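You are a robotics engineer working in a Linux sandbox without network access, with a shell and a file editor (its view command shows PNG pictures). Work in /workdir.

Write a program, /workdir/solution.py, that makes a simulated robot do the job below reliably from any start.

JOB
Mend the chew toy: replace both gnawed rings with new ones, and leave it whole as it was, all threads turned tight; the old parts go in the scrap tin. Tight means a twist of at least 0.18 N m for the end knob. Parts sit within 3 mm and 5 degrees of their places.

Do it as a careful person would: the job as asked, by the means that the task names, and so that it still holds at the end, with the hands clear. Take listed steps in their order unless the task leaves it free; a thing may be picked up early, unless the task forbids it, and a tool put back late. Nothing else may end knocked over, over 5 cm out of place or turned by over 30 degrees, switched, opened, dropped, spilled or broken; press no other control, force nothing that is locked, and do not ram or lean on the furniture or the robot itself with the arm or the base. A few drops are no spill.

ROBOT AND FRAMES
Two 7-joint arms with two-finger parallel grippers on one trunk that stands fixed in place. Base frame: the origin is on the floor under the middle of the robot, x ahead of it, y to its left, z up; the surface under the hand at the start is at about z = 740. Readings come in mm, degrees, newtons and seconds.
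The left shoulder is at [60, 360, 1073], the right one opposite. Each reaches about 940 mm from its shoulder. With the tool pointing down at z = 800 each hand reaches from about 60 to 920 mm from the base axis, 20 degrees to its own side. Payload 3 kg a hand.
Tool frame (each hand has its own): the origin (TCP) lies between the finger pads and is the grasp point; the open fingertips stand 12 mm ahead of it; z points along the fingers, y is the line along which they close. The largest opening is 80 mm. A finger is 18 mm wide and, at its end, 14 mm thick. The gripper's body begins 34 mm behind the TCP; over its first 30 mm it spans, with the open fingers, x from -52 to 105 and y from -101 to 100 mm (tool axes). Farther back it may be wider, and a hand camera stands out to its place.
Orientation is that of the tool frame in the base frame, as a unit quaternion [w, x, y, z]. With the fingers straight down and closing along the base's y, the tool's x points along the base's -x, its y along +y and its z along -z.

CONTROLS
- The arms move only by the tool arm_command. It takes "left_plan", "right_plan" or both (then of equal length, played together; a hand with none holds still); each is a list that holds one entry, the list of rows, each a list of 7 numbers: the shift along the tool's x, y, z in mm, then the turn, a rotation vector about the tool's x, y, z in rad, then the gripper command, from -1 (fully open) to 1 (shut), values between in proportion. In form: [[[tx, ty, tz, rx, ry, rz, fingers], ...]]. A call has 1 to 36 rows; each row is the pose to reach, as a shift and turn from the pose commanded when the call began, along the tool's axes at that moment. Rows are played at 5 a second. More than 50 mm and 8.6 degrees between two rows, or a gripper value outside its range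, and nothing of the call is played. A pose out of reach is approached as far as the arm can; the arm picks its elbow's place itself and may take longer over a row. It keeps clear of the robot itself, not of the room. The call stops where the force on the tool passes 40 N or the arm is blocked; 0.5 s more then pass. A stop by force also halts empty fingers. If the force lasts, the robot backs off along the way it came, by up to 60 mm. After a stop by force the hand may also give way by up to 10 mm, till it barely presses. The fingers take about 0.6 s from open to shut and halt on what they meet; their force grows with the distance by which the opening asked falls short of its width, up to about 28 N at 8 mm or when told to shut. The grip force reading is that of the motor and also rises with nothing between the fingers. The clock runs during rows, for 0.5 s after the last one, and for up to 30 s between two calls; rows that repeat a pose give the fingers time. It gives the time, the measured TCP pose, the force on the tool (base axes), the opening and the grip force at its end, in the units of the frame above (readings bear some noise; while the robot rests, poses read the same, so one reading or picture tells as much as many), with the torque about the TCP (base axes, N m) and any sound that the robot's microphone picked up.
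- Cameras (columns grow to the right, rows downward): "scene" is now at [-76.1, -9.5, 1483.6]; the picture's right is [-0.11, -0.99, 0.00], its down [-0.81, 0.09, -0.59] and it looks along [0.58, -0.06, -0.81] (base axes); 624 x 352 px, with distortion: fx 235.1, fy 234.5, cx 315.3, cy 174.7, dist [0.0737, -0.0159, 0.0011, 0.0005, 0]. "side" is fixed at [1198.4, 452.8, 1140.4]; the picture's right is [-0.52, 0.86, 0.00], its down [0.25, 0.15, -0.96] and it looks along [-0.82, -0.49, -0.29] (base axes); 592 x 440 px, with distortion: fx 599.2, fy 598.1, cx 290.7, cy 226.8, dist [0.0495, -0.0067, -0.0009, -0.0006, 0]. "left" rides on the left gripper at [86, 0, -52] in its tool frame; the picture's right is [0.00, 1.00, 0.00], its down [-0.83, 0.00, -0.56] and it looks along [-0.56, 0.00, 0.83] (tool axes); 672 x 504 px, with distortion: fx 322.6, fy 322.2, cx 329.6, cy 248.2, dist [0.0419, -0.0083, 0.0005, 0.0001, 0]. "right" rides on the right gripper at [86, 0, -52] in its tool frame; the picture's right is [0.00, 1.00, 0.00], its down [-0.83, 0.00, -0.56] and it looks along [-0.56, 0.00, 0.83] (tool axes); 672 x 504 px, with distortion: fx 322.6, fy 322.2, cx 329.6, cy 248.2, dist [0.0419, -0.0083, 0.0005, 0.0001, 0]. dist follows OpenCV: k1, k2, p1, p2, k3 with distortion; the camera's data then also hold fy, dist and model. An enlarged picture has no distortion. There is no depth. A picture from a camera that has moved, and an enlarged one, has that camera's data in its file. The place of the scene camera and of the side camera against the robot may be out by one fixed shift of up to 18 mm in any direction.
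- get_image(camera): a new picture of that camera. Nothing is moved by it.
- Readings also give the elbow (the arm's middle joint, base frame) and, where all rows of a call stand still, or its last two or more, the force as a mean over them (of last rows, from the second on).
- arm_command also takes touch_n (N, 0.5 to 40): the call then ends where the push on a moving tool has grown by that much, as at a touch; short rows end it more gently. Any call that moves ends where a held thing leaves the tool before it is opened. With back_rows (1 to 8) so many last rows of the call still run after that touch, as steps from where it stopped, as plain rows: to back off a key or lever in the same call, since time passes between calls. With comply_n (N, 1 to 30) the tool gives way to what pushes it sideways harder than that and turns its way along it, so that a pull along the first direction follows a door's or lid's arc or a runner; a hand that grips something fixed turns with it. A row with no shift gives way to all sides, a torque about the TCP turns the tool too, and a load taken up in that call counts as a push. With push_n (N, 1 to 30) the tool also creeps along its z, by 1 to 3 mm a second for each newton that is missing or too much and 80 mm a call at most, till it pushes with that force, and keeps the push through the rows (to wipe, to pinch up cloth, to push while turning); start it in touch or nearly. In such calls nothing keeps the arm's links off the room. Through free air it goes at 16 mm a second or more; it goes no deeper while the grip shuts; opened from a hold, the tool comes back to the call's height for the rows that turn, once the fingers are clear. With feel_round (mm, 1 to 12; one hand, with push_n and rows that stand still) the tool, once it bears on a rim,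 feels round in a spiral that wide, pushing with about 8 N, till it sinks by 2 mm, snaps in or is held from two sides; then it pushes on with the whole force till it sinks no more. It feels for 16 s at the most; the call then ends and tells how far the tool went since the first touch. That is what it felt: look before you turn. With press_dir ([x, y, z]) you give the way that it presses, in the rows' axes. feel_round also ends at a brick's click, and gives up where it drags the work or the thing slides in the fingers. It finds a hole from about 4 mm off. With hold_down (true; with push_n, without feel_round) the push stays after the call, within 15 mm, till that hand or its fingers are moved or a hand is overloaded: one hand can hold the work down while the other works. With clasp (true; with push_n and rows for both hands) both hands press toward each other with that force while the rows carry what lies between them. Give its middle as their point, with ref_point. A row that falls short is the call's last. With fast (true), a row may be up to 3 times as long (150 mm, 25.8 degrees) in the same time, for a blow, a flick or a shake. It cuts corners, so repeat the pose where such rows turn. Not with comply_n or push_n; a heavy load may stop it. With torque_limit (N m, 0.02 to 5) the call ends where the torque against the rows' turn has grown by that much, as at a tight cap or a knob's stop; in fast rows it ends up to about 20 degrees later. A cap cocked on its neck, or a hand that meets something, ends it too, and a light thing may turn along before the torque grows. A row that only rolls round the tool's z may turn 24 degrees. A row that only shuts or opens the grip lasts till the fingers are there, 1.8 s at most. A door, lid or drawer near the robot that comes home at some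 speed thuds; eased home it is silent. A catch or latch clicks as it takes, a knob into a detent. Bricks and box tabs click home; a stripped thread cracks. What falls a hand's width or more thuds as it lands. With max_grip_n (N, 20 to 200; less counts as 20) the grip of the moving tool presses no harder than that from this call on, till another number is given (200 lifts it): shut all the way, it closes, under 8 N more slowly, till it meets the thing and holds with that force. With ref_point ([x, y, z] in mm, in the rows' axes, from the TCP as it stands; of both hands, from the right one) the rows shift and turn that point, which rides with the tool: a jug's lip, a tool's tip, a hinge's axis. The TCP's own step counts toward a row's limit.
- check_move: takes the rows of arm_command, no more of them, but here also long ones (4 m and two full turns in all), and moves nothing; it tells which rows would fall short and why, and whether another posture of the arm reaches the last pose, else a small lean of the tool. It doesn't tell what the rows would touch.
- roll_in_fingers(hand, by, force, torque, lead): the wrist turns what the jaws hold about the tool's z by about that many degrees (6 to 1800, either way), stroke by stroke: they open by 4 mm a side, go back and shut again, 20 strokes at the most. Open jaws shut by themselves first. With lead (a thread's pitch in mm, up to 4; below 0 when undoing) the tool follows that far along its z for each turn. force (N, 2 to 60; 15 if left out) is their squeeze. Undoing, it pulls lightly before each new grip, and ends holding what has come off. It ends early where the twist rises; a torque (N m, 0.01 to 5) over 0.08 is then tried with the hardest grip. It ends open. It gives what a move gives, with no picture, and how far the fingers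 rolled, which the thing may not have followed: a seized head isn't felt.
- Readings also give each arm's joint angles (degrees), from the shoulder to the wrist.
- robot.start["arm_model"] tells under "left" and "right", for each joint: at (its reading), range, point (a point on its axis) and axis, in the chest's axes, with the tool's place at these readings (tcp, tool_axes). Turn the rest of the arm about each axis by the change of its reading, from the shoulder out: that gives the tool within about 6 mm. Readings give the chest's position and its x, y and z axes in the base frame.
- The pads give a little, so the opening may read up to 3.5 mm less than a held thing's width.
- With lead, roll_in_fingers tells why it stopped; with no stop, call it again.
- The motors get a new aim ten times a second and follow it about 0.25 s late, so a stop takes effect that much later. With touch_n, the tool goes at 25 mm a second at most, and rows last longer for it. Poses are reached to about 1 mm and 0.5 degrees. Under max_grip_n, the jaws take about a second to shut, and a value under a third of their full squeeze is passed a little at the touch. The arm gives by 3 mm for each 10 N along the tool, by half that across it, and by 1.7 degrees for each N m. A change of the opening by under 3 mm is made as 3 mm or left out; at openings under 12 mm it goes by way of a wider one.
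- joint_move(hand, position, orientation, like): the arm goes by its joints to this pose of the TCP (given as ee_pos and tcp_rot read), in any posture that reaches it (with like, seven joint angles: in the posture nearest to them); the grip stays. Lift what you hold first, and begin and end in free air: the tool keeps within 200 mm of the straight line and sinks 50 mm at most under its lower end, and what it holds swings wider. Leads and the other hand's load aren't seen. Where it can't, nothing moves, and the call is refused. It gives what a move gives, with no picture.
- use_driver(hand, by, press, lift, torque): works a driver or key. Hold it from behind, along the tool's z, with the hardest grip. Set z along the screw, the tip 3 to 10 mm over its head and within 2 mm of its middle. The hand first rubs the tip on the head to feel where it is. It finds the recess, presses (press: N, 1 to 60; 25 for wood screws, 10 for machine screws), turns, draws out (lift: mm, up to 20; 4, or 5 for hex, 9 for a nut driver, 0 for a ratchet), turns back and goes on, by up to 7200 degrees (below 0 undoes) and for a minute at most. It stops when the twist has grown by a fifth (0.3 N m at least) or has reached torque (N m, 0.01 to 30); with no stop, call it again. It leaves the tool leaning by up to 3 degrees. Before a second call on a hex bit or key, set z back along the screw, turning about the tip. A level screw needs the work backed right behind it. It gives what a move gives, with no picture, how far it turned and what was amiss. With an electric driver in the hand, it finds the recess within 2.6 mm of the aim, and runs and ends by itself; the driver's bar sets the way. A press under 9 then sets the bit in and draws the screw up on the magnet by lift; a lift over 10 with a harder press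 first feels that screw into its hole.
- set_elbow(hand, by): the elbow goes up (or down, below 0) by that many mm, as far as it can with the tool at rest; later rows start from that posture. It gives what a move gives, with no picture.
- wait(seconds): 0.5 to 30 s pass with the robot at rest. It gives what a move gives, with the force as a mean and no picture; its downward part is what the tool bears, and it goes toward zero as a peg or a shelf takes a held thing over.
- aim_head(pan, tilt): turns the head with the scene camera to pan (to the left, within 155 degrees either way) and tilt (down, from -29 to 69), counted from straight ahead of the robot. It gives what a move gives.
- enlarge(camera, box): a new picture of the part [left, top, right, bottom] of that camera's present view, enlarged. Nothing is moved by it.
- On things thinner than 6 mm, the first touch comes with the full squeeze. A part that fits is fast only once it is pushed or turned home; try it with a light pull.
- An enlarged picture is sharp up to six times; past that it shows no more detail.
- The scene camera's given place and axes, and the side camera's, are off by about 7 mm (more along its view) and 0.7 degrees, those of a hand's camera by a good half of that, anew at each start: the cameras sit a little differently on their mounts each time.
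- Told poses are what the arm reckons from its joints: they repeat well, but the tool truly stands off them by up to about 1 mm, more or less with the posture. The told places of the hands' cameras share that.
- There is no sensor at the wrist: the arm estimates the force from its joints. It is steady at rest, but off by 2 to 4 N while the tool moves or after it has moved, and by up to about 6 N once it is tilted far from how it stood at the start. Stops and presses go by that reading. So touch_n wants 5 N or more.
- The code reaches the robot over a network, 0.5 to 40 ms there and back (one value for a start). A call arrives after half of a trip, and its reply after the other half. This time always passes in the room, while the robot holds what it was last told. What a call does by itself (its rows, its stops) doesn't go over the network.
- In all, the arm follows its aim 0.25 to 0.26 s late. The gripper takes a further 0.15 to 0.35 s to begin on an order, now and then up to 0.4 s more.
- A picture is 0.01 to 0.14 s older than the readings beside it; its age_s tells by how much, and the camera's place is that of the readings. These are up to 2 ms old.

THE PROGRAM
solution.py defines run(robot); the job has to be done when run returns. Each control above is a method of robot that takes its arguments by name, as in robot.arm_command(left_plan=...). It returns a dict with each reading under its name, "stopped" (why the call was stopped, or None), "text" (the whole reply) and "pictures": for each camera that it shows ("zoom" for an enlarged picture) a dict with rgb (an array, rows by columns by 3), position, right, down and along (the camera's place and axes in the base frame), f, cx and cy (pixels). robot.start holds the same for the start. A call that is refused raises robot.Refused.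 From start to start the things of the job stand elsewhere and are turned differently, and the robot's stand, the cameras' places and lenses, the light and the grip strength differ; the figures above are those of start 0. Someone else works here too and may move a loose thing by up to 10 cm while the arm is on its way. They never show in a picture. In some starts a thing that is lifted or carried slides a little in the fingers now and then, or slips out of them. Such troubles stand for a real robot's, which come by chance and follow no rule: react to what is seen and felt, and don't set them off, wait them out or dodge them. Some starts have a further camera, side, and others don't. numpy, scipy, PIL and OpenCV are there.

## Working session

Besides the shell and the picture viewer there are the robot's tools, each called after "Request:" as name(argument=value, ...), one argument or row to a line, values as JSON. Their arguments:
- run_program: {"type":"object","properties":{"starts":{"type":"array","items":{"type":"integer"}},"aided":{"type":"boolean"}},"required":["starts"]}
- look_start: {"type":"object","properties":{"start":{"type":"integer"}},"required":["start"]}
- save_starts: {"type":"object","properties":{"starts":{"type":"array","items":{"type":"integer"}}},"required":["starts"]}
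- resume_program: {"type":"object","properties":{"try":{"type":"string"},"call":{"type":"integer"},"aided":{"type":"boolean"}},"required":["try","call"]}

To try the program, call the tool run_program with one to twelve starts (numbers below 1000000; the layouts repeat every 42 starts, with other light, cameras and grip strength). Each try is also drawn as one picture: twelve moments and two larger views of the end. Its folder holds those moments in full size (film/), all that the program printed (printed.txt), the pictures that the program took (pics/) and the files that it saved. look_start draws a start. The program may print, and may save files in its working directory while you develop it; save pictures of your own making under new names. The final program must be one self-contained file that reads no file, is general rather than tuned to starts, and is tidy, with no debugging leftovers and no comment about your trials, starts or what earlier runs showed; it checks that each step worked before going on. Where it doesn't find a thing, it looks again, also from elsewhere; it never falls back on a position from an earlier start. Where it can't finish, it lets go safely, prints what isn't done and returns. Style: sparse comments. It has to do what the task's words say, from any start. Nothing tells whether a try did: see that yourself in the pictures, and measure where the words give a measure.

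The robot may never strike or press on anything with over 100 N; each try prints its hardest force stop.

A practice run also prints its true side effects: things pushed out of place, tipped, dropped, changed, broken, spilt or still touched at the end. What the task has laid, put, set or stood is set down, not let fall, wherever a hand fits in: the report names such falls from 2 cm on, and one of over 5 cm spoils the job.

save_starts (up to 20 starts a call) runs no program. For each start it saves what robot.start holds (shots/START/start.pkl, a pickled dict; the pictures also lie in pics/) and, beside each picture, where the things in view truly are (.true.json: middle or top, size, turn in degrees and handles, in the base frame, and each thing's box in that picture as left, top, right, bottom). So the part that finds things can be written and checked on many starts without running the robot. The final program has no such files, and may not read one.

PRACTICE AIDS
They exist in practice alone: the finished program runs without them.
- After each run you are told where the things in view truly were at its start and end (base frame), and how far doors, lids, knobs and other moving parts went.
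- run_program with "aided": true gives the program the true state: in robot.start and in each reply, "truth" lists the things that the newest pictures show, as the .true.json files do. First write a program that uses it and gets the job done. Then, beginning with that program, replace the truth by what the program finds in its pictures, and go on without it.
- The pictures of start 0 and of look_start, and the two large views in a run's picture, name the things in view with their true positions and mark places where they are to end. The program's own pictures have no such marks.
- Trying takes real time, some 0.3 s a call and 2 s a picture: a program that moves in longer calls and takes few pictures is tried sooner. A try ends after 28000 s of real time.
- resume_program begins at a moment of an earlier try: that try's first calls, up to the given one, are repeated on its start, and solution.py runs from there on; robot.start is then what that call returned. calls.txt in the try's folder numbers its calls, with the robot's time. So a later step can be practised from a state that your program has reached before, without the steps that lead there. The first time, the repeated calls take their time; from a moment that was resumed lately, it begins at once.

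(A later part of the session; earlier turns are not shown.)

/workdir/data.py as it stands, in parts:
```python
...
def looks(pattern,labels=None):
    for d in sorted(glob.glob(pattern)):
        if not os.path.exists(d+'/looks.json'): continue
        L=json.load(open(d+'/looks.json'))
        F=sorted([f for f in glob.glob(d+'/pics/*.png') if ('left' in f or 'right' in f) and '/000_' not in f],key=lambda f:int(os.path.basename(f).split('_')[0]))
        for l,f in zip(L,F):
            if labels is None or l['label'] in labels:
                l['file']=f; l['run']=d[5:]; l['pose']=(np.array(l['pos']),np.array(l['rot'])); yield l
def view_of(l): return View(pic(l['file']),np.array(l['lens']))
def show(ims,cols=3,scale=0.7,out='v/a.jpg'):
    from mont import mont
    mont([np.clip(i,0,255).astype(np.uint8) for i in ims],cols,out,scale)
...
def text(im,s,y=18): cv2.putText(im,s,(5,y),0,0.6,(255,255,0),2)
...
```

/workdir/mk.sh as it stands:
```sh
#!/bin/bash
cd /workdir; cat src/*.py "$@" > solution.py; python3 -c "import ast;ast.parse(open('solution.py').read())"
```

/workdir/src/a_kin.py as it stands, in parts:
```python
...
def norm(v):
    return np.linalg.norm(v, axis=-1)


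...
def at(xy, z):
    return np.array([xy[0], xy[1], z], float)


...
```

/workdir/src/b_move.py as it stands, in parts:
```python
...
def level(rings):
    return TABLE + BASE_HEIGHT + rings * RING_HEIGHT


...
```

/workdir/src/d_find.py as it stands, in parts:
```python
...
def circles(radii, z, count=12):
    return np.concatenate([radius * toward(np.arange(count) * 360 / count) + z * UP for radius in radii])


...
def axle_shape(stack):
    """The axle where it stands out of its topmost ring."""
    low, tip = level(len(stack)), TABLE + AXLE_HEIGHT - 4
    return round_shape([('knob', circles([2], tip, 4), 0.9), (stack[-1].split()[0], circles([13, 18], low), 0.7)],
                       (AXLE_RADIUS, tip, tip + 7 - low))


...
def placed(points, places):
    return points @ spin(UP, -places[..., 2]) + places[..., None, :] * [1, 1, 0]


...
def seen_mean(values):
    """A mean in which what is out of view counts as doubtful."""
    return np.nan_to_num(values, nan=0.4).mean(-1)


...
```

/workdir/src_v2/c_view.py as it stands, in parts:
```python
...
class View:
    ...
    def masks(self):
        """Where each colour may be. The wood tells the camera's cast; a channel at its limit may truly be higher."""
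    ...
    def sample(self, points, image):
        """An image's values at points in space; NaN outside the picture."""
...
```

Request:
resume_program(
  try="053_start24",
  call=211,
  aided=true,
)

```text
start 24: the program ran to its end; ended at 344 s after 22 calls; force stops 0; side effects: ct treat1 broken; ct treat2 broken; picture: runs/077_start24/film.png
truly, at the start (base frame, mm): chew toy axle middle [662.0, 37.0, 797.0], turned 153.0 degrees; nub ring middle [662.0, 37.0, 777.0], turned 153.0 degrees; new treat ring middle [844.0, -26.0, 747.0], turned -142.0 degrees; spacer ring middle [662.0, 37.0, 805.0], turned 153.0 degrees; new treat ring middle [561.0, -21.0, 747.0], turned -75.0 degrees; nub ring middle [662.0, 37.0, 833.0], turned 153.0 degrees; end knob middle [662.0, 37.0, 855.0], turned 153.0 degrees; gnawed ring middle [662.0, 37.0, 791.0], turned 153.0 degrees; gnawed ring middle [662.0, 37.0, 819.0], turned 153.0 degrees; scrap top [354.0, 16.0, 744.0], turned -180.0 degrees; leaflet middle [499.0, -240.0, 873.0], turned 176.0 degrees; scrap tin middle [354.0, 16.0, 751.0], turned -180.0 degrees
truly, at the end (base frame, mm): chew toy axle middle [678.0, 26.0, 797.0], turned 171.0 degrees; nub ring middle [677.0, 27.0, 777.0], turned 171.0 degrees; new treat ring middle [845.0, -27.0, 747.0], turned -144.0 degrees; spacer ring middle [632.0, 149.0, 747.0], turned 110.0 degrees; new treat ring middle [561.0, -21.0, 747.0], turned -75.0 degrees; nub ring middle [744.0, 110.0, 747.0], turned -160.0 degrees; end knob middle [534.0, 99.0, 755.0], turned 76.0 degrees; gnawed ring middle [354.0, -13.0, 751.0], turned -140.0 degrees; gnawed ring middle [353.0, 46.0, 751.0], turned 129.0 degrees; scrap top [354.0, 16.0, 744.0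], turned -180.0 degrees; folded teal t-shirt middle [879.0, -368.0, 771.0], turned 2.0 degrees; folded teal t-shirt middle [875.0, -370.0, 750.0], turned -1.0 degrees; leaflet middle [499.0, -240.0, 873.0], turned 176.0 degrees
The chew toy is mended.
```

```bash
cd /workdir && cat runs/077_start24/log.txt
```

```text
211 > {} 8 [np.float64(-5.0), np.float64(-4.571428571428571), np.float64(-4.142857142857143)] 44.8 -> 40.7 after 1 F 0 0 last 2
219 !  moved chew toy axle [664.0, 38.0, 797.0] [674.0, 30.0, 797.0] joint_move ['goto', 'approach', 'travel', '_joint_move']
219 !  # joint_move | None | ['the left forearm leant on something, up to 9 N']
220    note treat 2 True 1.00 [844.3 -27.1   0. ] new tr [844, -26, 747] y-142 t0 | new tr [561, -21, 747] y-75 t0
220       at left [842.  -22.3 806.5] heading -40 clear [27.2]
222 !  moved chew toy axle [674.0, 30.0, 797.0] [678.0, 26.0, 797.0] arm_command ['TEST', 'goto', 'settle', 'move']
225 !  # arm_command | stopped in row 23 (left hand): the held thing left the tool; the commanded pose is now the measured one | []
227 > {} 8 [np.float64(-5.0), np.float64(-4.619047619047619), np.float64(-4.238095238095238)] 46.0 -> 41.6 after 1 F 0 0 last 22
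```

```bash
cd /workdir; for d in runs/04[5-9]_* runs/05[0-3]_* runs/071_* runs/072_*; do [ -f $d/log.txt ] && grep -q "grip.*treat" $d/log.txt && echo "$(basename $d) $(grep ' grip ' $d/log.txt | grep -E 'knob|gnawed|treat' | awk '{printf "%s:%s/%s ", substr($4,1,1), $(NF-1), $NF}')"; done | cut -c1-150
```

```text
046_start0 g:42.5/10.7 g:42.5/9.9 t:42.7/11.0 t:42.4/8.1 
046_start1 g:42.5/15.5 g:42.3/16.2 t:42.2/15.4 t:41.8/11.4 
046_start17 g:42.6/15.0 g:42.4/11.9 t:42.8/12.7 t:42.0/11.0 
046_start18 g:42.1/14.2 g:42.1/14.4 t:42.6/14.7 t:42.3/14.9 t:42.8/13.8 
046_start19 g:42.5/12.9 g:42.8/13.9 t:43.2/13.2 t:42.5/10.8 t:42.8/13.6 
046_start2 g:41.6/16.5 g:41.2/12.8 t:41.9/15.9 t:41.4/12.2 
046_start20 g:43.0/10.6 g:43.0/10.6 t:42.1/8.1 t:42.8/8.9 
046_start36 g:42.3/14.5 g:42.3/14.4 t:42.3/14.1 t:42.3/14.2 t:41.9/11.3 
047_start2 t:41.2/13.2 t:41.4/13.0 
048_start2 t:41.2/13.1 
049_start21 g:42.1/13.3 g:42.5/17.3 t:42.5/16.7 t:42.2/14.3 t:42.6/17.3 
049_start22 g:42.2/10.1 g:42.6/12.4 t:42.8/11.2 t:42.2/10.8 
049_start23 g:42.9/13.2 g:42.9/12.1 t:43.3/10.5 t:42.9/11.2 t:43.3/10.5 t:42.9/11.7 t:43.3/10.1 t:43.3/10.9 t:43.3/10.8 t:43.3/10.4 t:43.3/11.2 t:42.9
049_start24 g:40.8/11.5 g:41.3/19.0 t:41.0/14.0 t:40.9/10.5 t:40.9/10.5 t:40.9/10.2 t:40.2/7.7 
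049_start25 g:41.9/14.6 g:41.6/13.7 t:41.3/12.9 t:41.6/13.2 
049_start26 g:42.4/19.3 g:42.4/18.8 g:41.9/18.0 t:41.7/14.4 t:42.1/13.5 
049_start27 g:42.8/11.2 g:42.8/10.9 t:43.0/13.3 t:43.0/10.5 
049_start28 g:42.3/15.8 g:42.0/10.6 t:42.6/15.5 t:42.0/13.6 
049_start29 g:42.8/10.4 g:42.2/8.0 t:42.4/8.3 t:42.4/7.1 
049_start30 g:42.1/19.3 g:41.9/15.6 t:42.1/17.5 t:42.4/19.1 
053_start21 g:42.2/13.2 g:42.0/16.6 t:42.5/17.9 t:42.7/17.4 
053_start23 g:42.9/10.7 g:42.9/11.7 t:42.9/10.6 t:43.3/10.9 t:42.5/9.7 
053_start24 g:41.0/17.3 g:41.4/16.7 t:38.6/6.3 t:37.2/10.5 
053_start31 g:42.2/11.7 g:42.2/12.8 t:42.0/9.5 t:42.4/9.6 
053_start32 g:41.7/14.6 g:42.6/15.8 t:42.6/16.9 t:42.6/14.9 
053_start33 g:42.1/13.8 g:41.7/13.2 t:42.8/16.5 t:42.8/16.1 
053_start34 g:42.9/13.4 g:42.1/10.5 t:42.9/12.5 t:43.2/12.5 t:42.9/12.2 
053_start35 g:42.5/11.0 g:42.9/11.6 t:42.9/10.6 t:42.9/10.4 
053_start37 g:41.9/10.0 g:42.9/12.8 t:42.2/9.1 t:41.9/8.9 
053_start38 g:42.9/13.9 g:42.4/13.5 t:42.4/10.7 t:42.4/10.5 
071_start2 g:41.9/16.4 g:41.4/15.7 t:41.6/11.1 t:41.2/12.6 
071_start24 g:41.0/10.9 g:41.2/16.2 t:41.2/12.6 t:41.2/10.7 t:40.9/12.3 t:41.0/10.4 
071_start25 g:41.9/17.7 g:41.6/13.3 t:41.6/12.5 t:41.3/11.6 t:41.6/11.4 
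071_start39 g:42.6/15.0 g:42.0/15.0 t:42.3/14.7 t:42.6/12.5 
071_start40 g:42.3/13.6 g:42.1/16.6 t:42.1/11.6 t:42.1/15.5 t:42.5/13.5 
071_start41 g:41.3/16.6 g:41.8/19.0 t:41.0/12.4 t:41.3/15.8 
072_start24 k:56.5/44.1 g:41.0/12.8 g:41.8/18.9 t:42.0/8.7 t:39.8/4.8 t:37.9/11.5 t:39.8/6.6 
```

```bash
cd /workdir && cat src/c_view.py src/d_find.py src/e_eyes.py
```

```text
# ---------------------------------------------------------------- pictures

def hsv(rgb):
    return cv2.split(cv2.cvtColor(rgb, cv2.COLOR_RGB2HSV))


class View:
    """A picture with its camera's place, corrected by a shift and a turn in the camera's own axes."""

    def __init__(self, picture, lens=np.zeros(6)):
        self.picture = picture
        self.rgb = np.asarray(picture['rgb'], np.float32)
        told = np.array([picture['right'], picture['down'], picture['along']], float).T
        self.position = np.array(picture['position'], float) + told @ lens[:3]
        self.axes = told @ Rotation.from_rotvec(lens[3:], degrees=True).as_matrix()
        self.focal = np.array([picture['f'], picture.get('fy', picture['f'])])
        self.middle = np.array([picture['cx'], picture['cy']])
        self.dist = np.array(picture.get('dist', np.zeros(5)), float)
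        self.veil = np.zeros(self.rgb.shape[:2], np.float32)

    @cached_property
    def shades(self):
        return np.log(cv2.GaussianBlur(self.rgb, (0, 0), 0.7) + 15) + self.veil[..., None]

    @cached_property
    def masks(self):
        """Where each colour may be. The wood tells the camera's cast; a channel at its limit may truly be higher."""
        rgb = cv2.GaussianBlur(self.rgb, (0, 0), 0.9) / 255
        excess = np.where(rgb > 0.96, OVEREXPOSED, 1).astype(np.float32)
        hue, saturation, value = hsv(rgb)
        wood = (np.abs(hue - 33) < 9) & (np.abs(saturation - 0.5) < 0.17) & (np.abs(value - 0.68) < 0.3)
        if wood.mean() > 0.05:
            gains = WOOD / np.median(rgb[wood & (saturation >= np.median(saturation[wood]))], 0)
            rgb *= np.clip(gains / gains[1], 0.85, 1.18)
        hue, saturation, value = np.stack([hsv(rgb), hsv(rgb * excess)], 1)
        return {name: ((np.abs(hue - middle) <= span) & (saturation >= low) & (saturation <= high)
                       & (value > 0.12)).any(0) + self.veil for name, (middle, span, low, high) in COLOURS.items()}

    def hide(self, corners):
        """Blanks out a convex body."""
        cv2.fillConvexPoly(self.veil, cv2.convexHull(self.project(corners).round().astype(np.int32)), np.nan)

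    def project(self, points):
        local = (points - self.position) @ self.axes
        x, y = np.moveaxis(np.clip(local[..., :2] / np.maximum(local[..., 2:], 1e-3), -2, 2), -1, 0)
        k1, k2, p1, p2, k3 = self.dist
        r2 = np.minimum(x * x + y * y, 4)
        gain = 1 + r2 * (k1 + r2 * (k2 + r2 * k3))
        bent = [x * gain + 2 * p1 * x * y + p2 * (r2 + 2 * x * x), y * gain + 2 * p2 * x * y + p1 * (r2 + 2 * y * y)]
        return np.stack(bent, -1) * self.focal + self.middle

    def sample(self, points, image):
        """An image's values at points in space; NaN outside the picture."""
        pixels = self.project(points).astype(np.float32)
        flat = pixels.reshape(-1, 2)
        padded = np.pad(flat, ((0, -len(flat) % 1024), (0, 0))).reshape(-1, 1024, 2)
        values = cv2.remap(image, padded, None, cv2.INTER_LINEAR, borderValue=(np.nan,) * 3)
        return values.reshape(-1, *image.shape[2:])[:len(flat)].reshape(pixels.shape[:-1] + image.shape[2:])


def pad_borders(width):
    """Points on the two borders between each dark pad and its white finger, in the tool's frame."""
    k = np.linspace(0, 1, 12)
    lines = [np.stack([np.full(12, PAD_FACE[0]), np.full(12, width / 2 + PAD_FACE[1]), -4.5 + 13.5 * k], 1),
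             np.stack([-7 + 13 * k, np.full(12, width / 2 + PAD_HEEL[0]), np.full(12, PAD_HEEL[1])], 1)]
    return np.array([line * [1, side, 1] for side in (1, -1) for line in lines])


def find_lens(picture, pose, width):
    """How a hand's camera truly sits, judged by where it shows the finger pads."""
    borders = pad_borders(width)
    outward = np.sign(borders[..., 1:2]) * pose[1][:, 1]
    points = pose[0] + borders @ pose[1].T
    view = View(picture)
    grey = cv2.GaussianBlur(view.rgb.min(2), (0, 0), 0.8)
    steps = np.arange(-13, 13.1)
    shifts = np.stack(np.meshgrid(steps, steps, 1.8 * steps), -1).reshape(-1, 3)
    moved = points - (shifts @ view.axes.T)[:, None, None]
    rise = view.sample(moved + 0.8 * outward, grey) - view.sample(moved - 0.8 * outward, grey)
    lens = np.append(shifts[np.log(np.fmax(rise, 10)).sum((1, 2)).argmax()], np.zeros(3))
    free = [0, 1, 2, 5]
    for reach in (2.5, 1.5):
        offsets = np.linspace(-reach, reach, 41)
        view = View(picture, lens)
        profile = view.sample(points[:, :, None] + offsets[:, None] * outward[:, :, None], grey)
        slope = np.maximum(np.gradient(profile, axis=-1), 0) ** 2 + 1e-6
        seen = view.project(points + (slope @ offsets / slope.sum(-1))[..., None] * outward)

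        def misses(values):
            lens[free] = values
            lines = View(picture, lens).project(points)
            across = unit(lines[:, -1:] - lines[:, :1])[..., ::-1] * [1, -1]
            return ((lines - seen) * across).sum(-1).ravel()

        fit = least_squares(misses, lens[free], loss='soft_l1')
        lens[free] = fit.x
    return lens, fit.fun


# ---------------------------------------------------------------- finding shapes

# faces: (colour, points, the share of them that has to show it); drop: how far a border sinks where it faces the camera
Shape = namedtuple('Shape', 'faces border normals drop')
Sight = namedtuple('Sight', 'score place')  # a place is x, y and a turn
Lie = namedtuple('Lie', 'score centre axis')


def circles(radii, z, count=12):
    return np.concatenate([radius * toward(np.arange(count) * 360 / count) + z * UP for radius in radii])


def drum(radius, height):
    return np.concatenate([circles([radius], z, 16) for z in (0, height)])


def round_shape(faces, *rims):
    """A shape with round borders, each given as radius, height and drop."""
    rays = toward(np.arange(0, 360, 11.25))
    return Shape(faces, np.concatenate([radius * rays + z * UP for radius, z, _ in rims]),
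                 np.tile(rays, (len(rims), 1)), np.repeat([drop for *_, drop in rims], len(rays)))


def part_shape(name, z, held=False):
    """A ring or the knob, lying flat with its underside at a height. A held ring's hole is seen through."""
    radius, height = kind_of(name)[:2]
    top = z + height
    if name == 'knob':
        return round_shape([('knob', circles([21], top), 0.8), ('pale', circles([5, 11], top), 0.2)],
                           (radius - 1, top - 2, height - 4))
    return round_shape([(name.split()[0], circles([15], top), 0.8)], (radius, top - 1, height - 2),
                       (-HOLE_RADIUS, top, height) if held else (HOLE_RADIUS, top, 0))


def axle_shape(stack):
    """The axle where it stands out of its topmost ring."""
    low, tip = level(len(stack)), TABLE + AXLE_HEIGHT - 4
    return round_shape([('knob', circles([2], tip, 4), 0.9), (stack[-1].split()[0], circles([13, 18], low), 0.7)],
                       (AXLE_RADIUS, tip, tip + 7 - low))


def rectangle_shape(middle, long, short, wood):
    """A pale rectangle, given by its middle and its half sides, and points of the table beside it."""
    k = np.linspace(-0.8, 0.8, 12)[:, None]
    sides = ((long, short), (-long, short), (short, long), (-short, long))
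    face = [middle + a * long + b * short for a in np.linspace(-0.8, 0.8, 5) for b in (-0.7, 0, 0.7)]
    return Shape([('pale', np.array(face), 0.8), ('wood', np.array(wood), 0.5)],
                 np.concatenate([middle + out + k * along for out, along in sides]),
                 np.repeat([unit(out) for out, _ in sides], len(k), 0), np.zeros(4 * len(k)))


def tin_shape():
    short, long, _ = np.diag(TIN_SIZE / 2)
    rim = (TABLE + TIN_SIZE[2]) * UP
    around = [rim + a * long + b * short for a in (-1.2, 0, 1.2) for b in (-1.3, 0, 1.3) if a or b]
    return rectangle_shape(rim, long, short, around)


def leaflet_shape():
    return rectangle_shape(TABLE * UP + LEAFLET_SLOPE / 2, np.array([LEAFLET_WIDTH / 2, 0, 0]), LEAFLET_SLOPE / 2,
                           [(x, 25, TABLE) for x in range(-160, 161, 40)])


def grid(middle, reach, step, turns=(0,)):
    steps = np.arange(-reach, reach + step / 2, step)
    return np.stack(np.meshgrid(middle[0] + steps, middle[1] + steps, turns), -1).reshape(-1, 3)


def placed(points, places):
    return points @ spin(UP, -places[..., 2]) + places[..., None, :] * [1, 1, 0]


def outline(view, shape, places):
    points, normals = placed(shape.border, places), placed(shape.normals, places * UP)
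    facing = ((view.position - points) * normals).sum(-1) > 0
    return points - (facing * shape.drop)[..., None] * UP, normals


def seen_mean(values):
    """A mean in which what is out of view counts as doubtful."""
    return np.nan_to_num(values, nan=0.4).mean(-1)


def rate(view, shape, places, blur):
    """From 0 to 1, how well the colours and the edges in a picture bear out the shape at each place."""
    scores = np.ones(len(places))
    for chunk in np.array_split(np.arange(len(places)), len(places) // 10000 + 1):
        for colour, points, share in shape.faces:
            if len(chunk):
                shown = seen_mean(view.sample(placed(points, places[chunk]), view.masks[colour])) / share
                scores[chunk] *= np.minimum(shown, 1) * (shown > 0.55)
                chunk = chunk[shown > 0.55]
        if len(chunk):
            points, normals = outline(view, shape, places[chunk])
            inner, outer = (view.sample(points + side * blur * normals, view.shades) for side in (-1, 1))
            scores[chunk] *= seen_mean(np.tanh((norm(inner - outer) / 0.25) ** 2))
    return scores


def refine(view, shape, place, reach):
    """Draws a shape's border to the strongest edges near it."""
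    points, normals = outline(view, shape, place)
    offsets = np.linspace(-reach, reach, 33)
    profile = view.sample(points[:, None] + offsets[:, None] * normals[:, None], view.shades)
    slope = norm(np.gradient(profile, axis=1)) * (1 - 0.5 * (offsets / reach) ** 2)
    clear = np.isfinite(slope).all(1)
    if clear.sum() < 10:
        return place
    points, normals = points[clear], normals[clear]
    edges = view.project(points + offsets[slope[clear].argmax(1), None] * normals)
    sink = (points - placed(shape.border[clear], place)) * UP
    tangents = np.cross(normals, np.cross(*placed(shape.normals[[0, 24]], place * UP)))
    across = unit(view.project(points + tangents) - view.project(points))[:, ::-1] * [1, -1]
    across *= (norm(points - view.position) / view.focal[0])[:, None]

    def misses(change):
        moved = placed(shape.border[clear], place + change[:3]) + sink + change[3] * normals
        return np.append(((view.project(moved) - edges) * across).sum(-1), change * [0.03, 0.03, 0.3, 0.5])

    return place + least_squares(misses, np.zeros(4), loss='soft_l1', f_scale=reach / 8).x[:3]


def find(view, shape, places, step, count=1):
    """The best sights of a shape among places that lie a step apart."""
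    scores, sights = rate(view, shape, places, step), []
    while len(sights) < count + 2 and scores.max(initial=0) > 0.3:
        place = places[scores.argmax()]
        scores[norm(places - place) < 30] = 0
        for reach in (1.5 * step + 1, 0.5 * step + 1.5):
            place = refine(view, shape, place, reach)
        blur = max(1.5, step / 2, 1.6 * norm(view.position - placed(shape.border, place).mean(0)) / view.focal[0])
        sights.append(Sight(rate(view, shape, place[None], blur)[0], place))
    return sorted(sights, key=lambda sight: -sight.score)[:count]


def best_of(sights, least):
    """The distinct places of the sights that score well enough, the best first."""
    places = []
    for score, place in sorted(sights, key=lambda sight: -sight.score):
        if score >= least and all(norm((place - other)[:2]) > 30 for other in places):
            places.append(place)
    return places


def rate_lies(view, name, centres, axes, blur):
    """Like rate, for a part that lies any way up."""
    radius, height = kind_of(name)[:2]
    sight, mask = view.position - centres, view.masks[name.split()[0]]
    along = (sight * axes).sum(-1, keepdims=True)
    across, face = sight - along * axes, np.sign(along) * axes
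    cos, sin, _ = toward(np.arange(0, 360, 15)).T[..., None, None]
    rays = unit(cos * across + sin * np.cross(axes, across))
    ends = np.clip(4 * (radius / norm(across)[:, None] - cos), -1, 1) * face

    def border(points, normals):
        inner, outer = (view.sample(points + side * blur * normals, view.shades) for side in (-1, 1))
        return seen_mean((view.sample(points - blur * normals, mask) * np.tanh((norm(inner - outer) / 0.3) ** 2)).T)

    top, shown = centres + height / 2 * face, np.abs(along[:, 0]) / norm(sight)
    score = border(centres + (radius - 0.5) * rays + (height / 2 - 0.5) * ends, rays + ends)
    score *= seen_mean(view.sample(top + 0.7 * radius * rays, mask).T)
    if name != 'knob':
        return score * (1 - 0.3 * shown * (1 - border(top + HOLE_RADIUS * rays, -rays)))
    label = np.minimum(4 * seen_mean(view.sample(top + 11 * rays, view.masks['pale']).T), 1)
    return score * (1 - 0.3 * shown * np.abs(label - (along[:, 0] > 0)))


def find_lie(views, name, centres):
    """The best fit of a part in any attitude, bred from guesses at these centres."""
    centres = centres[np.mean([view.sample(centres, view.masks[name.split()[0]]) > 0.5 for view in views], 0) > 0.4]
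    if not len(centres):
        return Lie(0, None, None)
    guesses = np.hstack([RANDOM.choice(centres, 40000), RANDOM.normal(size=(40000, 3))])
    for blur in np.geomspace(5, 1.5, 10):
        centres, axes = guesses[:, :3], unit(guesses[:, 3:])
        centres[:, 2] = np.maximum(centres[:, 2], TABLE + depth_below(name, axes))
        scores = np.array([rate_lies(view, name, centres, axes, blur) for view in views])
        order = np.argsort(-scores.sum(0))
        best = np.hstack([centres, axes])[order[:int(12 * blur ** 2)]]
        spread = blur ** 1.5 * np.repeat([0.3, 0.015], 3)
        guesses = np.vstack([best, RANDOM.normal(RANDOM.choice(best, 3000), spread)])
    centre, axis = best[0].reshape(2, 3)
    return Lie(np.percentile(scores[:, order[0]], 70), centre, -axis if name != 'knob' and axis[2] < 0 else axis)


def hide_fingers(view, pose, width):
    for side, (near, far) in itertools.product((1, -1), (((-1, 16, 12), (-1, 18, -8)), ((7, 18, -8), (18, 41, -36)))):
        corners = [(x, side * (width / 2 + y), z) for *span, z in (near, far) for y in span for x in (-10.5, 10.5)]
        view.hide(pose[0] + np.array(corners) @ pose[1].T)


class Eyes:
    """Finds things with the hands' cameras and keeps the room up to date."""

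    def __init__(self, link, room):
        self.link, self.room = link, room
        self.lenses = {name: [] for name in HANDS}
        self.leaflet_score = 0.0

    def look(self, hand, hide_part=True):
        picture = self.link.call('get_image', camera=hand.name)['pictures'][hand.name]
        lenses = self.lenses[hand.name]
        if hand.part is None and len(lenses) < 5:
            lens, misses = find_lens(picture, hand.pose, hand.width)
            if misses.std() < 0.5:
                lenses.append(lens)
        view = View(picture, np.median(lenses or [np.zeros(6)], 0))
        hide_fingers(view, hand.pose, hand.width)
        if hand.part and hide_part:
            radius, height = kind_of(hand.part)[:2]
            doubt = 0 if hand.tilt == kind_of(hand.part).tilt else 12
            view.hide(hand.underside(hand.part) + drum(radius + 3 + doubt, height + doubt))
        return view

    def look_down(self, hand, xy, height, side=None):
        """Looks at a spot from above or from a side. The leaflet is left out, since it shows drawings of the parts."""
        paths, extra = [], []
        for heading, lean in itertools.product(range(0, 360, 30), (0, 14, 28, 40)):
            away = toward(heading + 180 if side is None else side)
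            rot = spin(np.cross(UP, away), lean) @ tool_axes(heading, 24)
            camera = at(xy, TABLE + height) + height * np.tan(np.radians(lean)) * away
            paths.append([(camera - rot @ CAMERA, rot)])
            extra.append(lean / 4 if side is None else (40 - lean) / 2)
        plan = hand.plan(Leg(paths, (), extra))
        if plan:
            hand.travel(plan.posture)
        view = self.look(hand)
        if not len(self.room.bare):
            self.adjust_leaflet(view)
        view.hide(placed(leaflet_shape().border, self.room.leaflet))
        return view

    def overviews(self, hand):
        """Views of the table in front of the leaflet, each from another place."""
        spots = [(-30, 180, 0), (240, 170, 0), (100, 320, 0), (-190, 140, 0), (400, 200, 0), (100, 70, 0)]
        for spot in placed(np.array(spots), self.room.leaflet):
            yield self.look_down(hand, spot, 480), spot

    def sights(self, view, name, middle, reach, count=1):
        if name == 'tin':
            return find(view, tin_shape(), grid(middle, reach, 7, range(0, 180, 7)), 7)
        if name == 'toy' and 'knob' not in self.room.stack:
            return find(view, axle_shape(self.room.stack), grid(middle, reach, 2.5), 2.5)
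        shape = part_shape('knob', self.room.knob_level) if name == 'toy' else part_shape(name, TABLE)
        return find(view, shape, grid(middle, reach, 3), 3, count)

    def find_leaflet(self, hand):
        sights = []
        for xy, heading in (((600, 270), -90), ((450, 330), -70), ((700, 150), -105), ((420, 100), -50)):
            hand.travel(hand.reach(at(xy, TABLE + 390), tool_axes(heading, 74)))
            sights += find(self.look(hand), leaflet_shape(), grid((600, -150), 360, 12, range(-60, 61, 4)), 12)
            if best_of(sights, 0.85):
                break
        if not best_of(sights, 0.6):
            raise Trouble('the leaflet is not to be seen, so no way round it is safe')
        self.room.leaflet = best_of(sights, 0.6)[0]

    def adjust_leaflet(self, view):
        """A view from above tells the leaflet's place better than one from afar."""
        shape, place = leaflet_shape(), self.room.leaflet
        for reach in (22, 7):
            place = refine(view, shape, place, reach)
        old, new = rate(view, shape, np.array([self.room.leaflet, place]), 3)
        if new > max(old, self.leaflet_score):
            self.room.leaflet, self.leaflet_score = place, new

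    def survey(self, hand):
        """Finds the toy, the new rings, the tin and the bare parts of the table."""
        self.find_leaflet(hand)
        wanted, sights, views = {'toy': 1, 'tin': 1, 'treat': 2}, defaultdict(list), []
        for view, spot in self.overviews(hand):
            views.append(view)
            for name, count in wanted.items():
                sights[name] += self.sights(view, name, spot, 400, count)
            if len(views) > 1 and all(len(best_of(sights[name], 0.9)) >= count for name, count in wanted.items()):
                break
        found = {name: best_of(sights[name], 0.72) for name in wanted}
        for name, count in wanted.items():
            if len(found[name]) < count:
                raise Trouble(f'a thing is not to be seen: {name}')
        toy = found['toy'][0][:2]
        near, far = sorted((place[:2] for place in found['treat'][:2]), key=lambda xy: norm(xy - toy))
        self.room.tin, self.room.spots = found['tin'][0], {'toy': toy, 'treat 1': near, 'treat 2': far}
        self.room.bare = self.bare_spots(views)
        return len(self.room.bare) > 0

    def bare_spots(self, views):
        """Spots on the table's top, and how far inside they lie. The floor is wooden too, but darker."""
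        cells = grid(self.room.spots['toy'], 400, 10) + TABLE * UP
        wood = np.array([view.sample(cells, view.masks['wood']) for view in views])
        shade = np.array([view.sample(cells, view.shades)[:, 1] for view in views])
        wood *= shade > np.array([np.percentile(s[w > 0.5], 70) - 0.45 for s, w in zip(shade, wood)])[:, None]
        things = np.concatenate([placed(tin_shape().border, self.room.tin)[:, :2], list(self.room.spots.values()),
                                 placed(np.outer([-0.5, 0.5], [LEAFLET_WIDTH, 0, 0]), self.room.leaflet)[:, :2]])
        between = Delaunay(things).find_simplex(cells[:, :2]) >= 0
        top = (between | (np.fmin.reduce(wood) > 0.5)).reshape(81, 81)
        inside = 10 * ndimage.distance_transform_edt(np.pad(ndimage.binary_fill_holes(top), 1))[1:-1, 1:-1]
        safe = ndimage.binary_propagation(between.reshape(top.shape), mask=inside > 45) & (inside > 45)
        return np.column_stack([cells[safe.ravel(), :2], inside[safe]])

    def note(self, view, name, middle, reach):
        """Updates a thing's place from a view; tells whether it was seen."""
        taken = [xy for other, xy in self.room.spots.items() if other != name and name not in ('toy', 'tin')]
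        for place in best_of(self.sights(view, name, middle, reach, 3), 0.72):
            if name == 'tin':
                self.room.move_tin(place)
                return True
            if all(norm(place[:2] - xy) > 35 for xy in taken) and self.room.tin_gap(at(place, TABLE)) > 10:
                self.room.spots[name] = place[:2]
                return True
        return False

    def search(self, hand, name, near):
        """Looks for a thing round a spot, then all over the table."""
        return (self.note(self.look_down(hand, near, 340), name, near, 200)
                or any(self.note(view, name, spot, 400) for view, spot in self.overviews(hand)))

    def lie_in(self, views, name, centres):
        """Fits a part to views in which the toy and the part's twin are blanked out."""
        room = self.room
        unlike = [other for other in room.spots if other.split()[0] not in ('toy', name.split()[0])]
        known = list(room.drums(unlike)) + [(xy, kind_of(other).radius, 18) for other, xy in room.scrapped.items()]
        for view, (xy, radius, height) in itertools.product(views, known):
            view.hide(at(xy, TABLE) + drum(radius, height))
        lie = find_lie(views, name, centres)
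        return lie if lie.score > 0.57 else None

    def locate(self, hand, name, near):
        """Finds a part however it lies: first from afar, then from all sides."""
        margin = 30 if name.startswith('gnawed') else 120  # the floor has the colour of a gnawed ring
        for view, spot in itertools.chain([(self.look_down(hand, near, 340), near)], self.overviews(hand)):
            centres = grid(spot, 400, 4) + (TABLE + 12) * UP
            lie = self.lie_in([view], name, centres[self.room.outside(centres) < margin])
            if lie:
                views = [self.look_down(hand, lie.centre, 240, side) for side in (0, 90, 180, 270)]
                lie = self.lie_in(views, name, RANDOM.normal(lie.centre, 15, (20000, 3)))
            if lie:
                return lie
        raise Trouble(f'{name} is not to be seen')

    def spot(self, hand, name):
        """Looks at a thing from close by; gives how far it is from where it was thought to be."""
        old, posture = self.room.place_of(name), hand.joints
        seen = self.note(self.look(hand), name, old, 120)
        if not seen and not self.search(hand, name, old):
            raise Trouble(f'the {name} is not to be seen')
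        change = self.room.place_of(name) - old
        if norm(change) > 13:
            raise Trouble(f'the {name} does not stay put')
        if not seen:
            hand.travel(posture)
        return change[:2]

    def vacant(self, hand, xy):
        """Whether a spot shows nothing but wood."""
        view = self.look(hand)
        wood = view.sample(at(xy, 0) + circles([12, 25, 38], TABLE + 7), view.masks['wood'])
        return (wood < 0.5).sum() < 6

    def ring_offset(self, hand):
        """How far the held ring is from its place in the fingers."""
        pos = hand.underside(hand.part)
        shape = part_shape(hand.part, pos[2], held=True)
        places = best_of(find(self.look(hand, False), shape, grid(pos, 12, 1.5), 1.5), 0.5)
        if not places:
            raise Blocked(f'{hand.part} is askew in the fingers')
        return at(places[0] - pos, 0)

    def new_in_tin(self, view, name):
        """Notes a ring that lies in the tin besides the known ones; tells whether there is one."""
        places = grid(self.room.tin, 70, 2.5)
        places = places[self.room.tin_gap(places + TABLE * UP) < -15]
        for place in best_of(find(view, part_shape(name, TIN_FLOOR), places, 2.5, 2), 0.5):
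            if all(norm(place[:2] - xy) > 20 for xy in self.room.scrapped.values()):
                self.room.scrapped[name] = place[:2]
                return True
        return False

    def tops_axle(self, hand, name):
        """Whether a part lies on the axle, over the known ones."""
        shape = part_shape(name, self.room.knob_level) if name == 'knob' else axle_shape(self.room.stack + [name])
        return bool(best_of(find(self.look(hand), shape, grid(self.room.spots['toy'], 25, 2.5), 2.5), 0.72))

    def knob_clings(self, hand):
        """Whether the knob has gone along with one of the opened fingers."""
        view, (pos, rot), aside = self.look(hand), hand.pose, np.arange(-40, 41.0)
        teal = np.nan_to_num(view.sample(pos + rot @ [20, 0, 8] + np.outer(aside, rot[:, 1]), view.masks['knob']))
        return abs(teal @ aside) > 4 * teal.sum()

    def spacer_height(self, hand):
        """The height at which the spacer shows under the held knob."""
        view, heights = self.look(hand), np.arange(level(0), level(5), 0.5)
        side = self.room.place_of('toy') + kind_of('spacer').radius * toward(hand.heading + np.arange(-35, 36, 5))
        band = np.nan_to_num(view.sample(side + heights[:, None, None] * UP, view.masks['spacer'])).mean(1)
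        if band.sum() < 8:
            raise Trouble('the toy does not show under the knob')
        return band @ heights / band.sum()
```

```bash
cd /workdir && ./mk.sh && cat data.py && cat > t_g.py <<'EOF'
from data import *
import solution as S
for n in (199,286):
    L=[l for l in looks('runs/053_start37') if l['n']==n]
    print(n,len(L))
EOF
python3 t_g.py
```

```text
"""loads pictures with truth: exec(open('data.py').read())"""
import json,glob,os,pickle,time,sys
for f in sorted(glob.glob('src/*.py')): exec(open(f).read())
np.set_printoptions(precision=2, suppress=True, linewidth=220)
def pic(f):
    p=json.load(open(f[:-4]+'.json')); p['rgb']=cv2.imread(f)[:,:,::-1].copy(); return p
def looks(pattern,labels=None):
    for d in sorted(glob.glob(pattern)):
        if not os.path.exists(d+'/looks.json'): continue
        L=json.load(open(d+'/looks.json'))
        F=sorted([f for f in glob.glob(d+'/pics/*.png') if ('left' in f or 'right' in f) and '/000_' not in f],key=lambda f:int(os.path.basename(f).split('_')[0]))
        for l,f in zip(L,F):
            if labels is None or l['label'] in labels:
                l['file']=f; l['run']=d[5:]; l['pose']=(np.array(l['pos']),np.array(l['rot'])); yield l
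def view_of(l): return View(pic(l['file']),np.array(l['lens']))
def show(ims,cols=3,scale=0.7,out='v/a.jpg'):
    from mont import mont
    mont([np.clip(i,0,255).astype(np.uint8) for i in ims],cols,out,scale)
def dots(im,px,col=(255,0,0),r=1):
    for p in np.reshape(px,(-1,2)):
        if np.isfinite(p).all(): cv2.circle(im,(int(round(p[0]*8)),int(round(p[1]*8))),r*8,col,-1,cv2.LINE_AA,3)
def text(im,s,y=18): cv2.putText(im,s,(5,y),0,0.6,(255,255,0),2)
def job_of(state,start=None):
    """a Job at a saved state, with both arms at rest, for planning only"""
    step,room,lenses,name,hands=pickle.load(open(state,'rb'))
    class Rb: pass
    rb=Rb(); rb.start={}
    s=Job.__new__(Job); s.link,s.room=Link(rb),Room(); vars(s.room).update(room); s.hands=[]
    for h,a in hands:
        H=Hand.__new__(Hand); H.arm=Arm.__new__(Arm); vars(H).update(h,link=s.link,room=s.room); vars(H.arm).update(a); s.hands.append(H); put(H,H.rest)
    s.hands[0].other,s.hands[1].other=s.hands[::-1]; s.hand=s.hands[HANDS.index(name)]; s.eyes=Eyes(s.link,s.room)
    return s
def put(H,q):
    p,R,_=H.arm.forward(q); H.aim=(p[0],R[0])
    H.link.state.update({H.name+'_joint angles':q,H.name+'_ee_pos':p[0],H.name+'_tcp_rot':np.roll(Rotation.from_matrix(R[0]).as_quat(),1),H.name+'_gripper_width':H.opening})
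199 1
286 1
```

```bash
cd /workdir && cat > t_g.py <<'EOF'
exec(open('data.py').read())
import warnings; warnings.simplefilter('ignore')
rows=[]
for l in list(looks('runs/04[69]_*',['spot','tops_axle']))+list(looks('runs/053_*',['spot','tops_axle']))+list(looks('runs/071_*',['spot','tops_axle'])):
    ax=[t for t in l['truth'] if 'axle' in t['name']]
    if not ax or 'knob' in l['stack']: continue
    c=np.array(ax[0]['centre'])
    if norm(c[:2]-l['pose'][0][:2])>90 or l['pose'][0][2]<860: continue
    st=l['stack']
    if l['label']=='tops_axle': st=st+[['','treat 1','spacer','treat 2','nub 2','knob'][len(st)]]
    if st[-1]=='knob': continue
    v=view_of(l); sh=axle_shape(st)
    P=placed(sh.faces[1][1],at(c,0))
    rows.append((seen_mean(v.sample(P,v.masks[sh.faces[1][0]])),l['run'],l['n'],st[-1],{k:round(float(seen_mean(v.sample(P,v.masks[k]))),2) for k in ('nub','treat','spacer','gnawed') if k!=sh.faces[1][0]}))
rows.sort(key=lambda r:r[0])
for r in rows[:14]: print(round(r[0],2),*r[1:])
print(len(rows))
for k in ('nub','treat','spacer','gnawed'):
    for top in ('nub','treat','spacer','gnawed'):
        x=[r[4][k] for r in rows if r[3].startswith(top) and k in r[4]]
        if x: print('top',top,'shows',k,np.percentile(x,[50,90,100]))
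EOF
python3 t_g.py
```

```text
0.0 053_start23 151 nub 2 {'treat': 0.0, 'spacer': 0.0, 'gnawed': 0.8}
0.04 053_start24 469 treat 1 {'nub': 0.79, 'spacer': 0.0, 'gnawed': 0.05}
0.15 053_start37 286 nub 2 {'treat': 0.0, 'spacer': 0.0, 'gnawed': 0.92}
0.32 053_start37 199 nub 1 {'treat': 0.04, 'spacer': 0.0, 'gnawed': 0.55}
0.74 049_start28 279 nub 2 {'treat': 0.0, 'spacer': 0.0, 'gnawed': 0.54}
0.75 049_start24 189 gnawed 1 {'nub': 0.0, 'treat': 0.02, 'spacer': 0.0}
0.76 053_start21 181 gnawed 1 {'nub': 0.0, 'treat': 0.02, 'spacer': 0.0}
0.77 046_start18 184 gnawed 1 {'nub': 0.0, 'treat': 0.0, 'spacer': 0.0}
0.77 053_start31 172 gnawed 1 {'nub': 0.0, 'treat': 0.06, 'spacer': 0.0}
0.78 053_start24 457 nub 1 {'treat': 0.0, 'spacer': 0.0, 'gnawed': 0.05}
0.78 046_start36 189 gnawed 1 {'nub': 0.0, 'treat': 0.0, 'spacer': 0.0}
0.78 053_start34 189 gnawed 1 {'nub': 0.0, 'treat': 0.0, 'spacer': 0.0}
0.79 071_start24 334 nub 1 {'treat': 0.01, 'spacer': 0.0, 'gnawed': 0.05}
0.79 046_start36 230 nub 1 {'treat': 0.02, 'spacer': 0.0, 'gnawed': 0.05}
424
top treat shows nub [0.   0.   0.79]
top spacer shows nub [0. 0. 0.]
top gnawed shows nub [0. 0. 0.]
top nub shows treat [0.   0.01 0.06]
top spacer shows treat [0. 0. 0.]
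top gnawed shows treat [0.   0.04 0.06]
top nub shows spacer [0. 0. 0.]
top treat shows spacer [0. 0. 0.]
top gnawed shows spacer [0. 0. 0.]
top nub shows gnawed [0.   0.24 0.92]
top treat shows gnawed [0.   0.03 0.46]
top spacer shows gnawed [0. 0. 0.]
```

```bash
cd /workdir && cat > t_g.py <<'EOF'
exec(open('data.py').read())
ims=[]
for run,ns in (('053_start37',(199,286,284,285,283,282)),('053_start23',(151,)),('049_start28',(279,))):
    for l in looks('runs/'+run):
        if l['n'] in ns:
            v=view_of(l); im=v.rgb.copy(); text(im,f"{run} {l['n']} {l['label']}"); ims.append(im)
            c=np.array([t for t in l['truth'] if 'axle' in t['name']][0]['centre'])
            z=level(1 if l['n']==199 else 5)
            for r in (13,18,24):
                s=v.sample(at(c,0)+circles([r],z),v.rgb/255); h=cv2.cvtColor(np.nan_to_num(s)[None].astype(np.float32),cv2.COLOR_RGB2HSV)[0]
                print(run,l['n'],r,np.median(h,0),np.percentile(h[:,0],[10,90]),np.percentile(h[:,1],[10,90]))
show(ims)
EOF
python3 t_g.py
```

```text
053_start37 199 13 [22.27  0.67  0.91] [ 21.21 150.89] [0.42 0.74]
053_start37 199 18 [23.38  0.62  0.91] [21.95 32.63] [0.57 0.71]
053_start37 199 24 [23.21  0.6   0.91] [22.73 24.39] [0.57 0.65]
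053_start37 286 13 [23.17  0.62  0.93] [21.36 24.1 ] [0.55 0.69]
053_start37 286 18 [24.04  0.56  0.93] [22.3  24.62] [0.52 0.66]
053_start37 286 24 [24.53  0.53  0.93] [22.29 25.12] [0.51 0.63]
053_start23 151 13 [26.99  0.55  0.59] [25.98 28.03] [0.53 0.56]
053_start23 151 18 [27.16  0.53  0.66] [25.21 30.71] [0.45 0.56]
053_start23 151 24 [30.68  0.46  0.65] [ 25.48 304.26] [0.33 0.54]
049_start28 279 13 [22.8   0.74  0.93] [21.82 23.29] [0.69 0.78]
049_start28 279 18 [23.34  0.69  0.93] [22.46 24.2 ] [0.66 0.74]
049_start28 279 24 [23.78  0.67  0.93] [22.61 24.35] [0.64 0.7 ]
```

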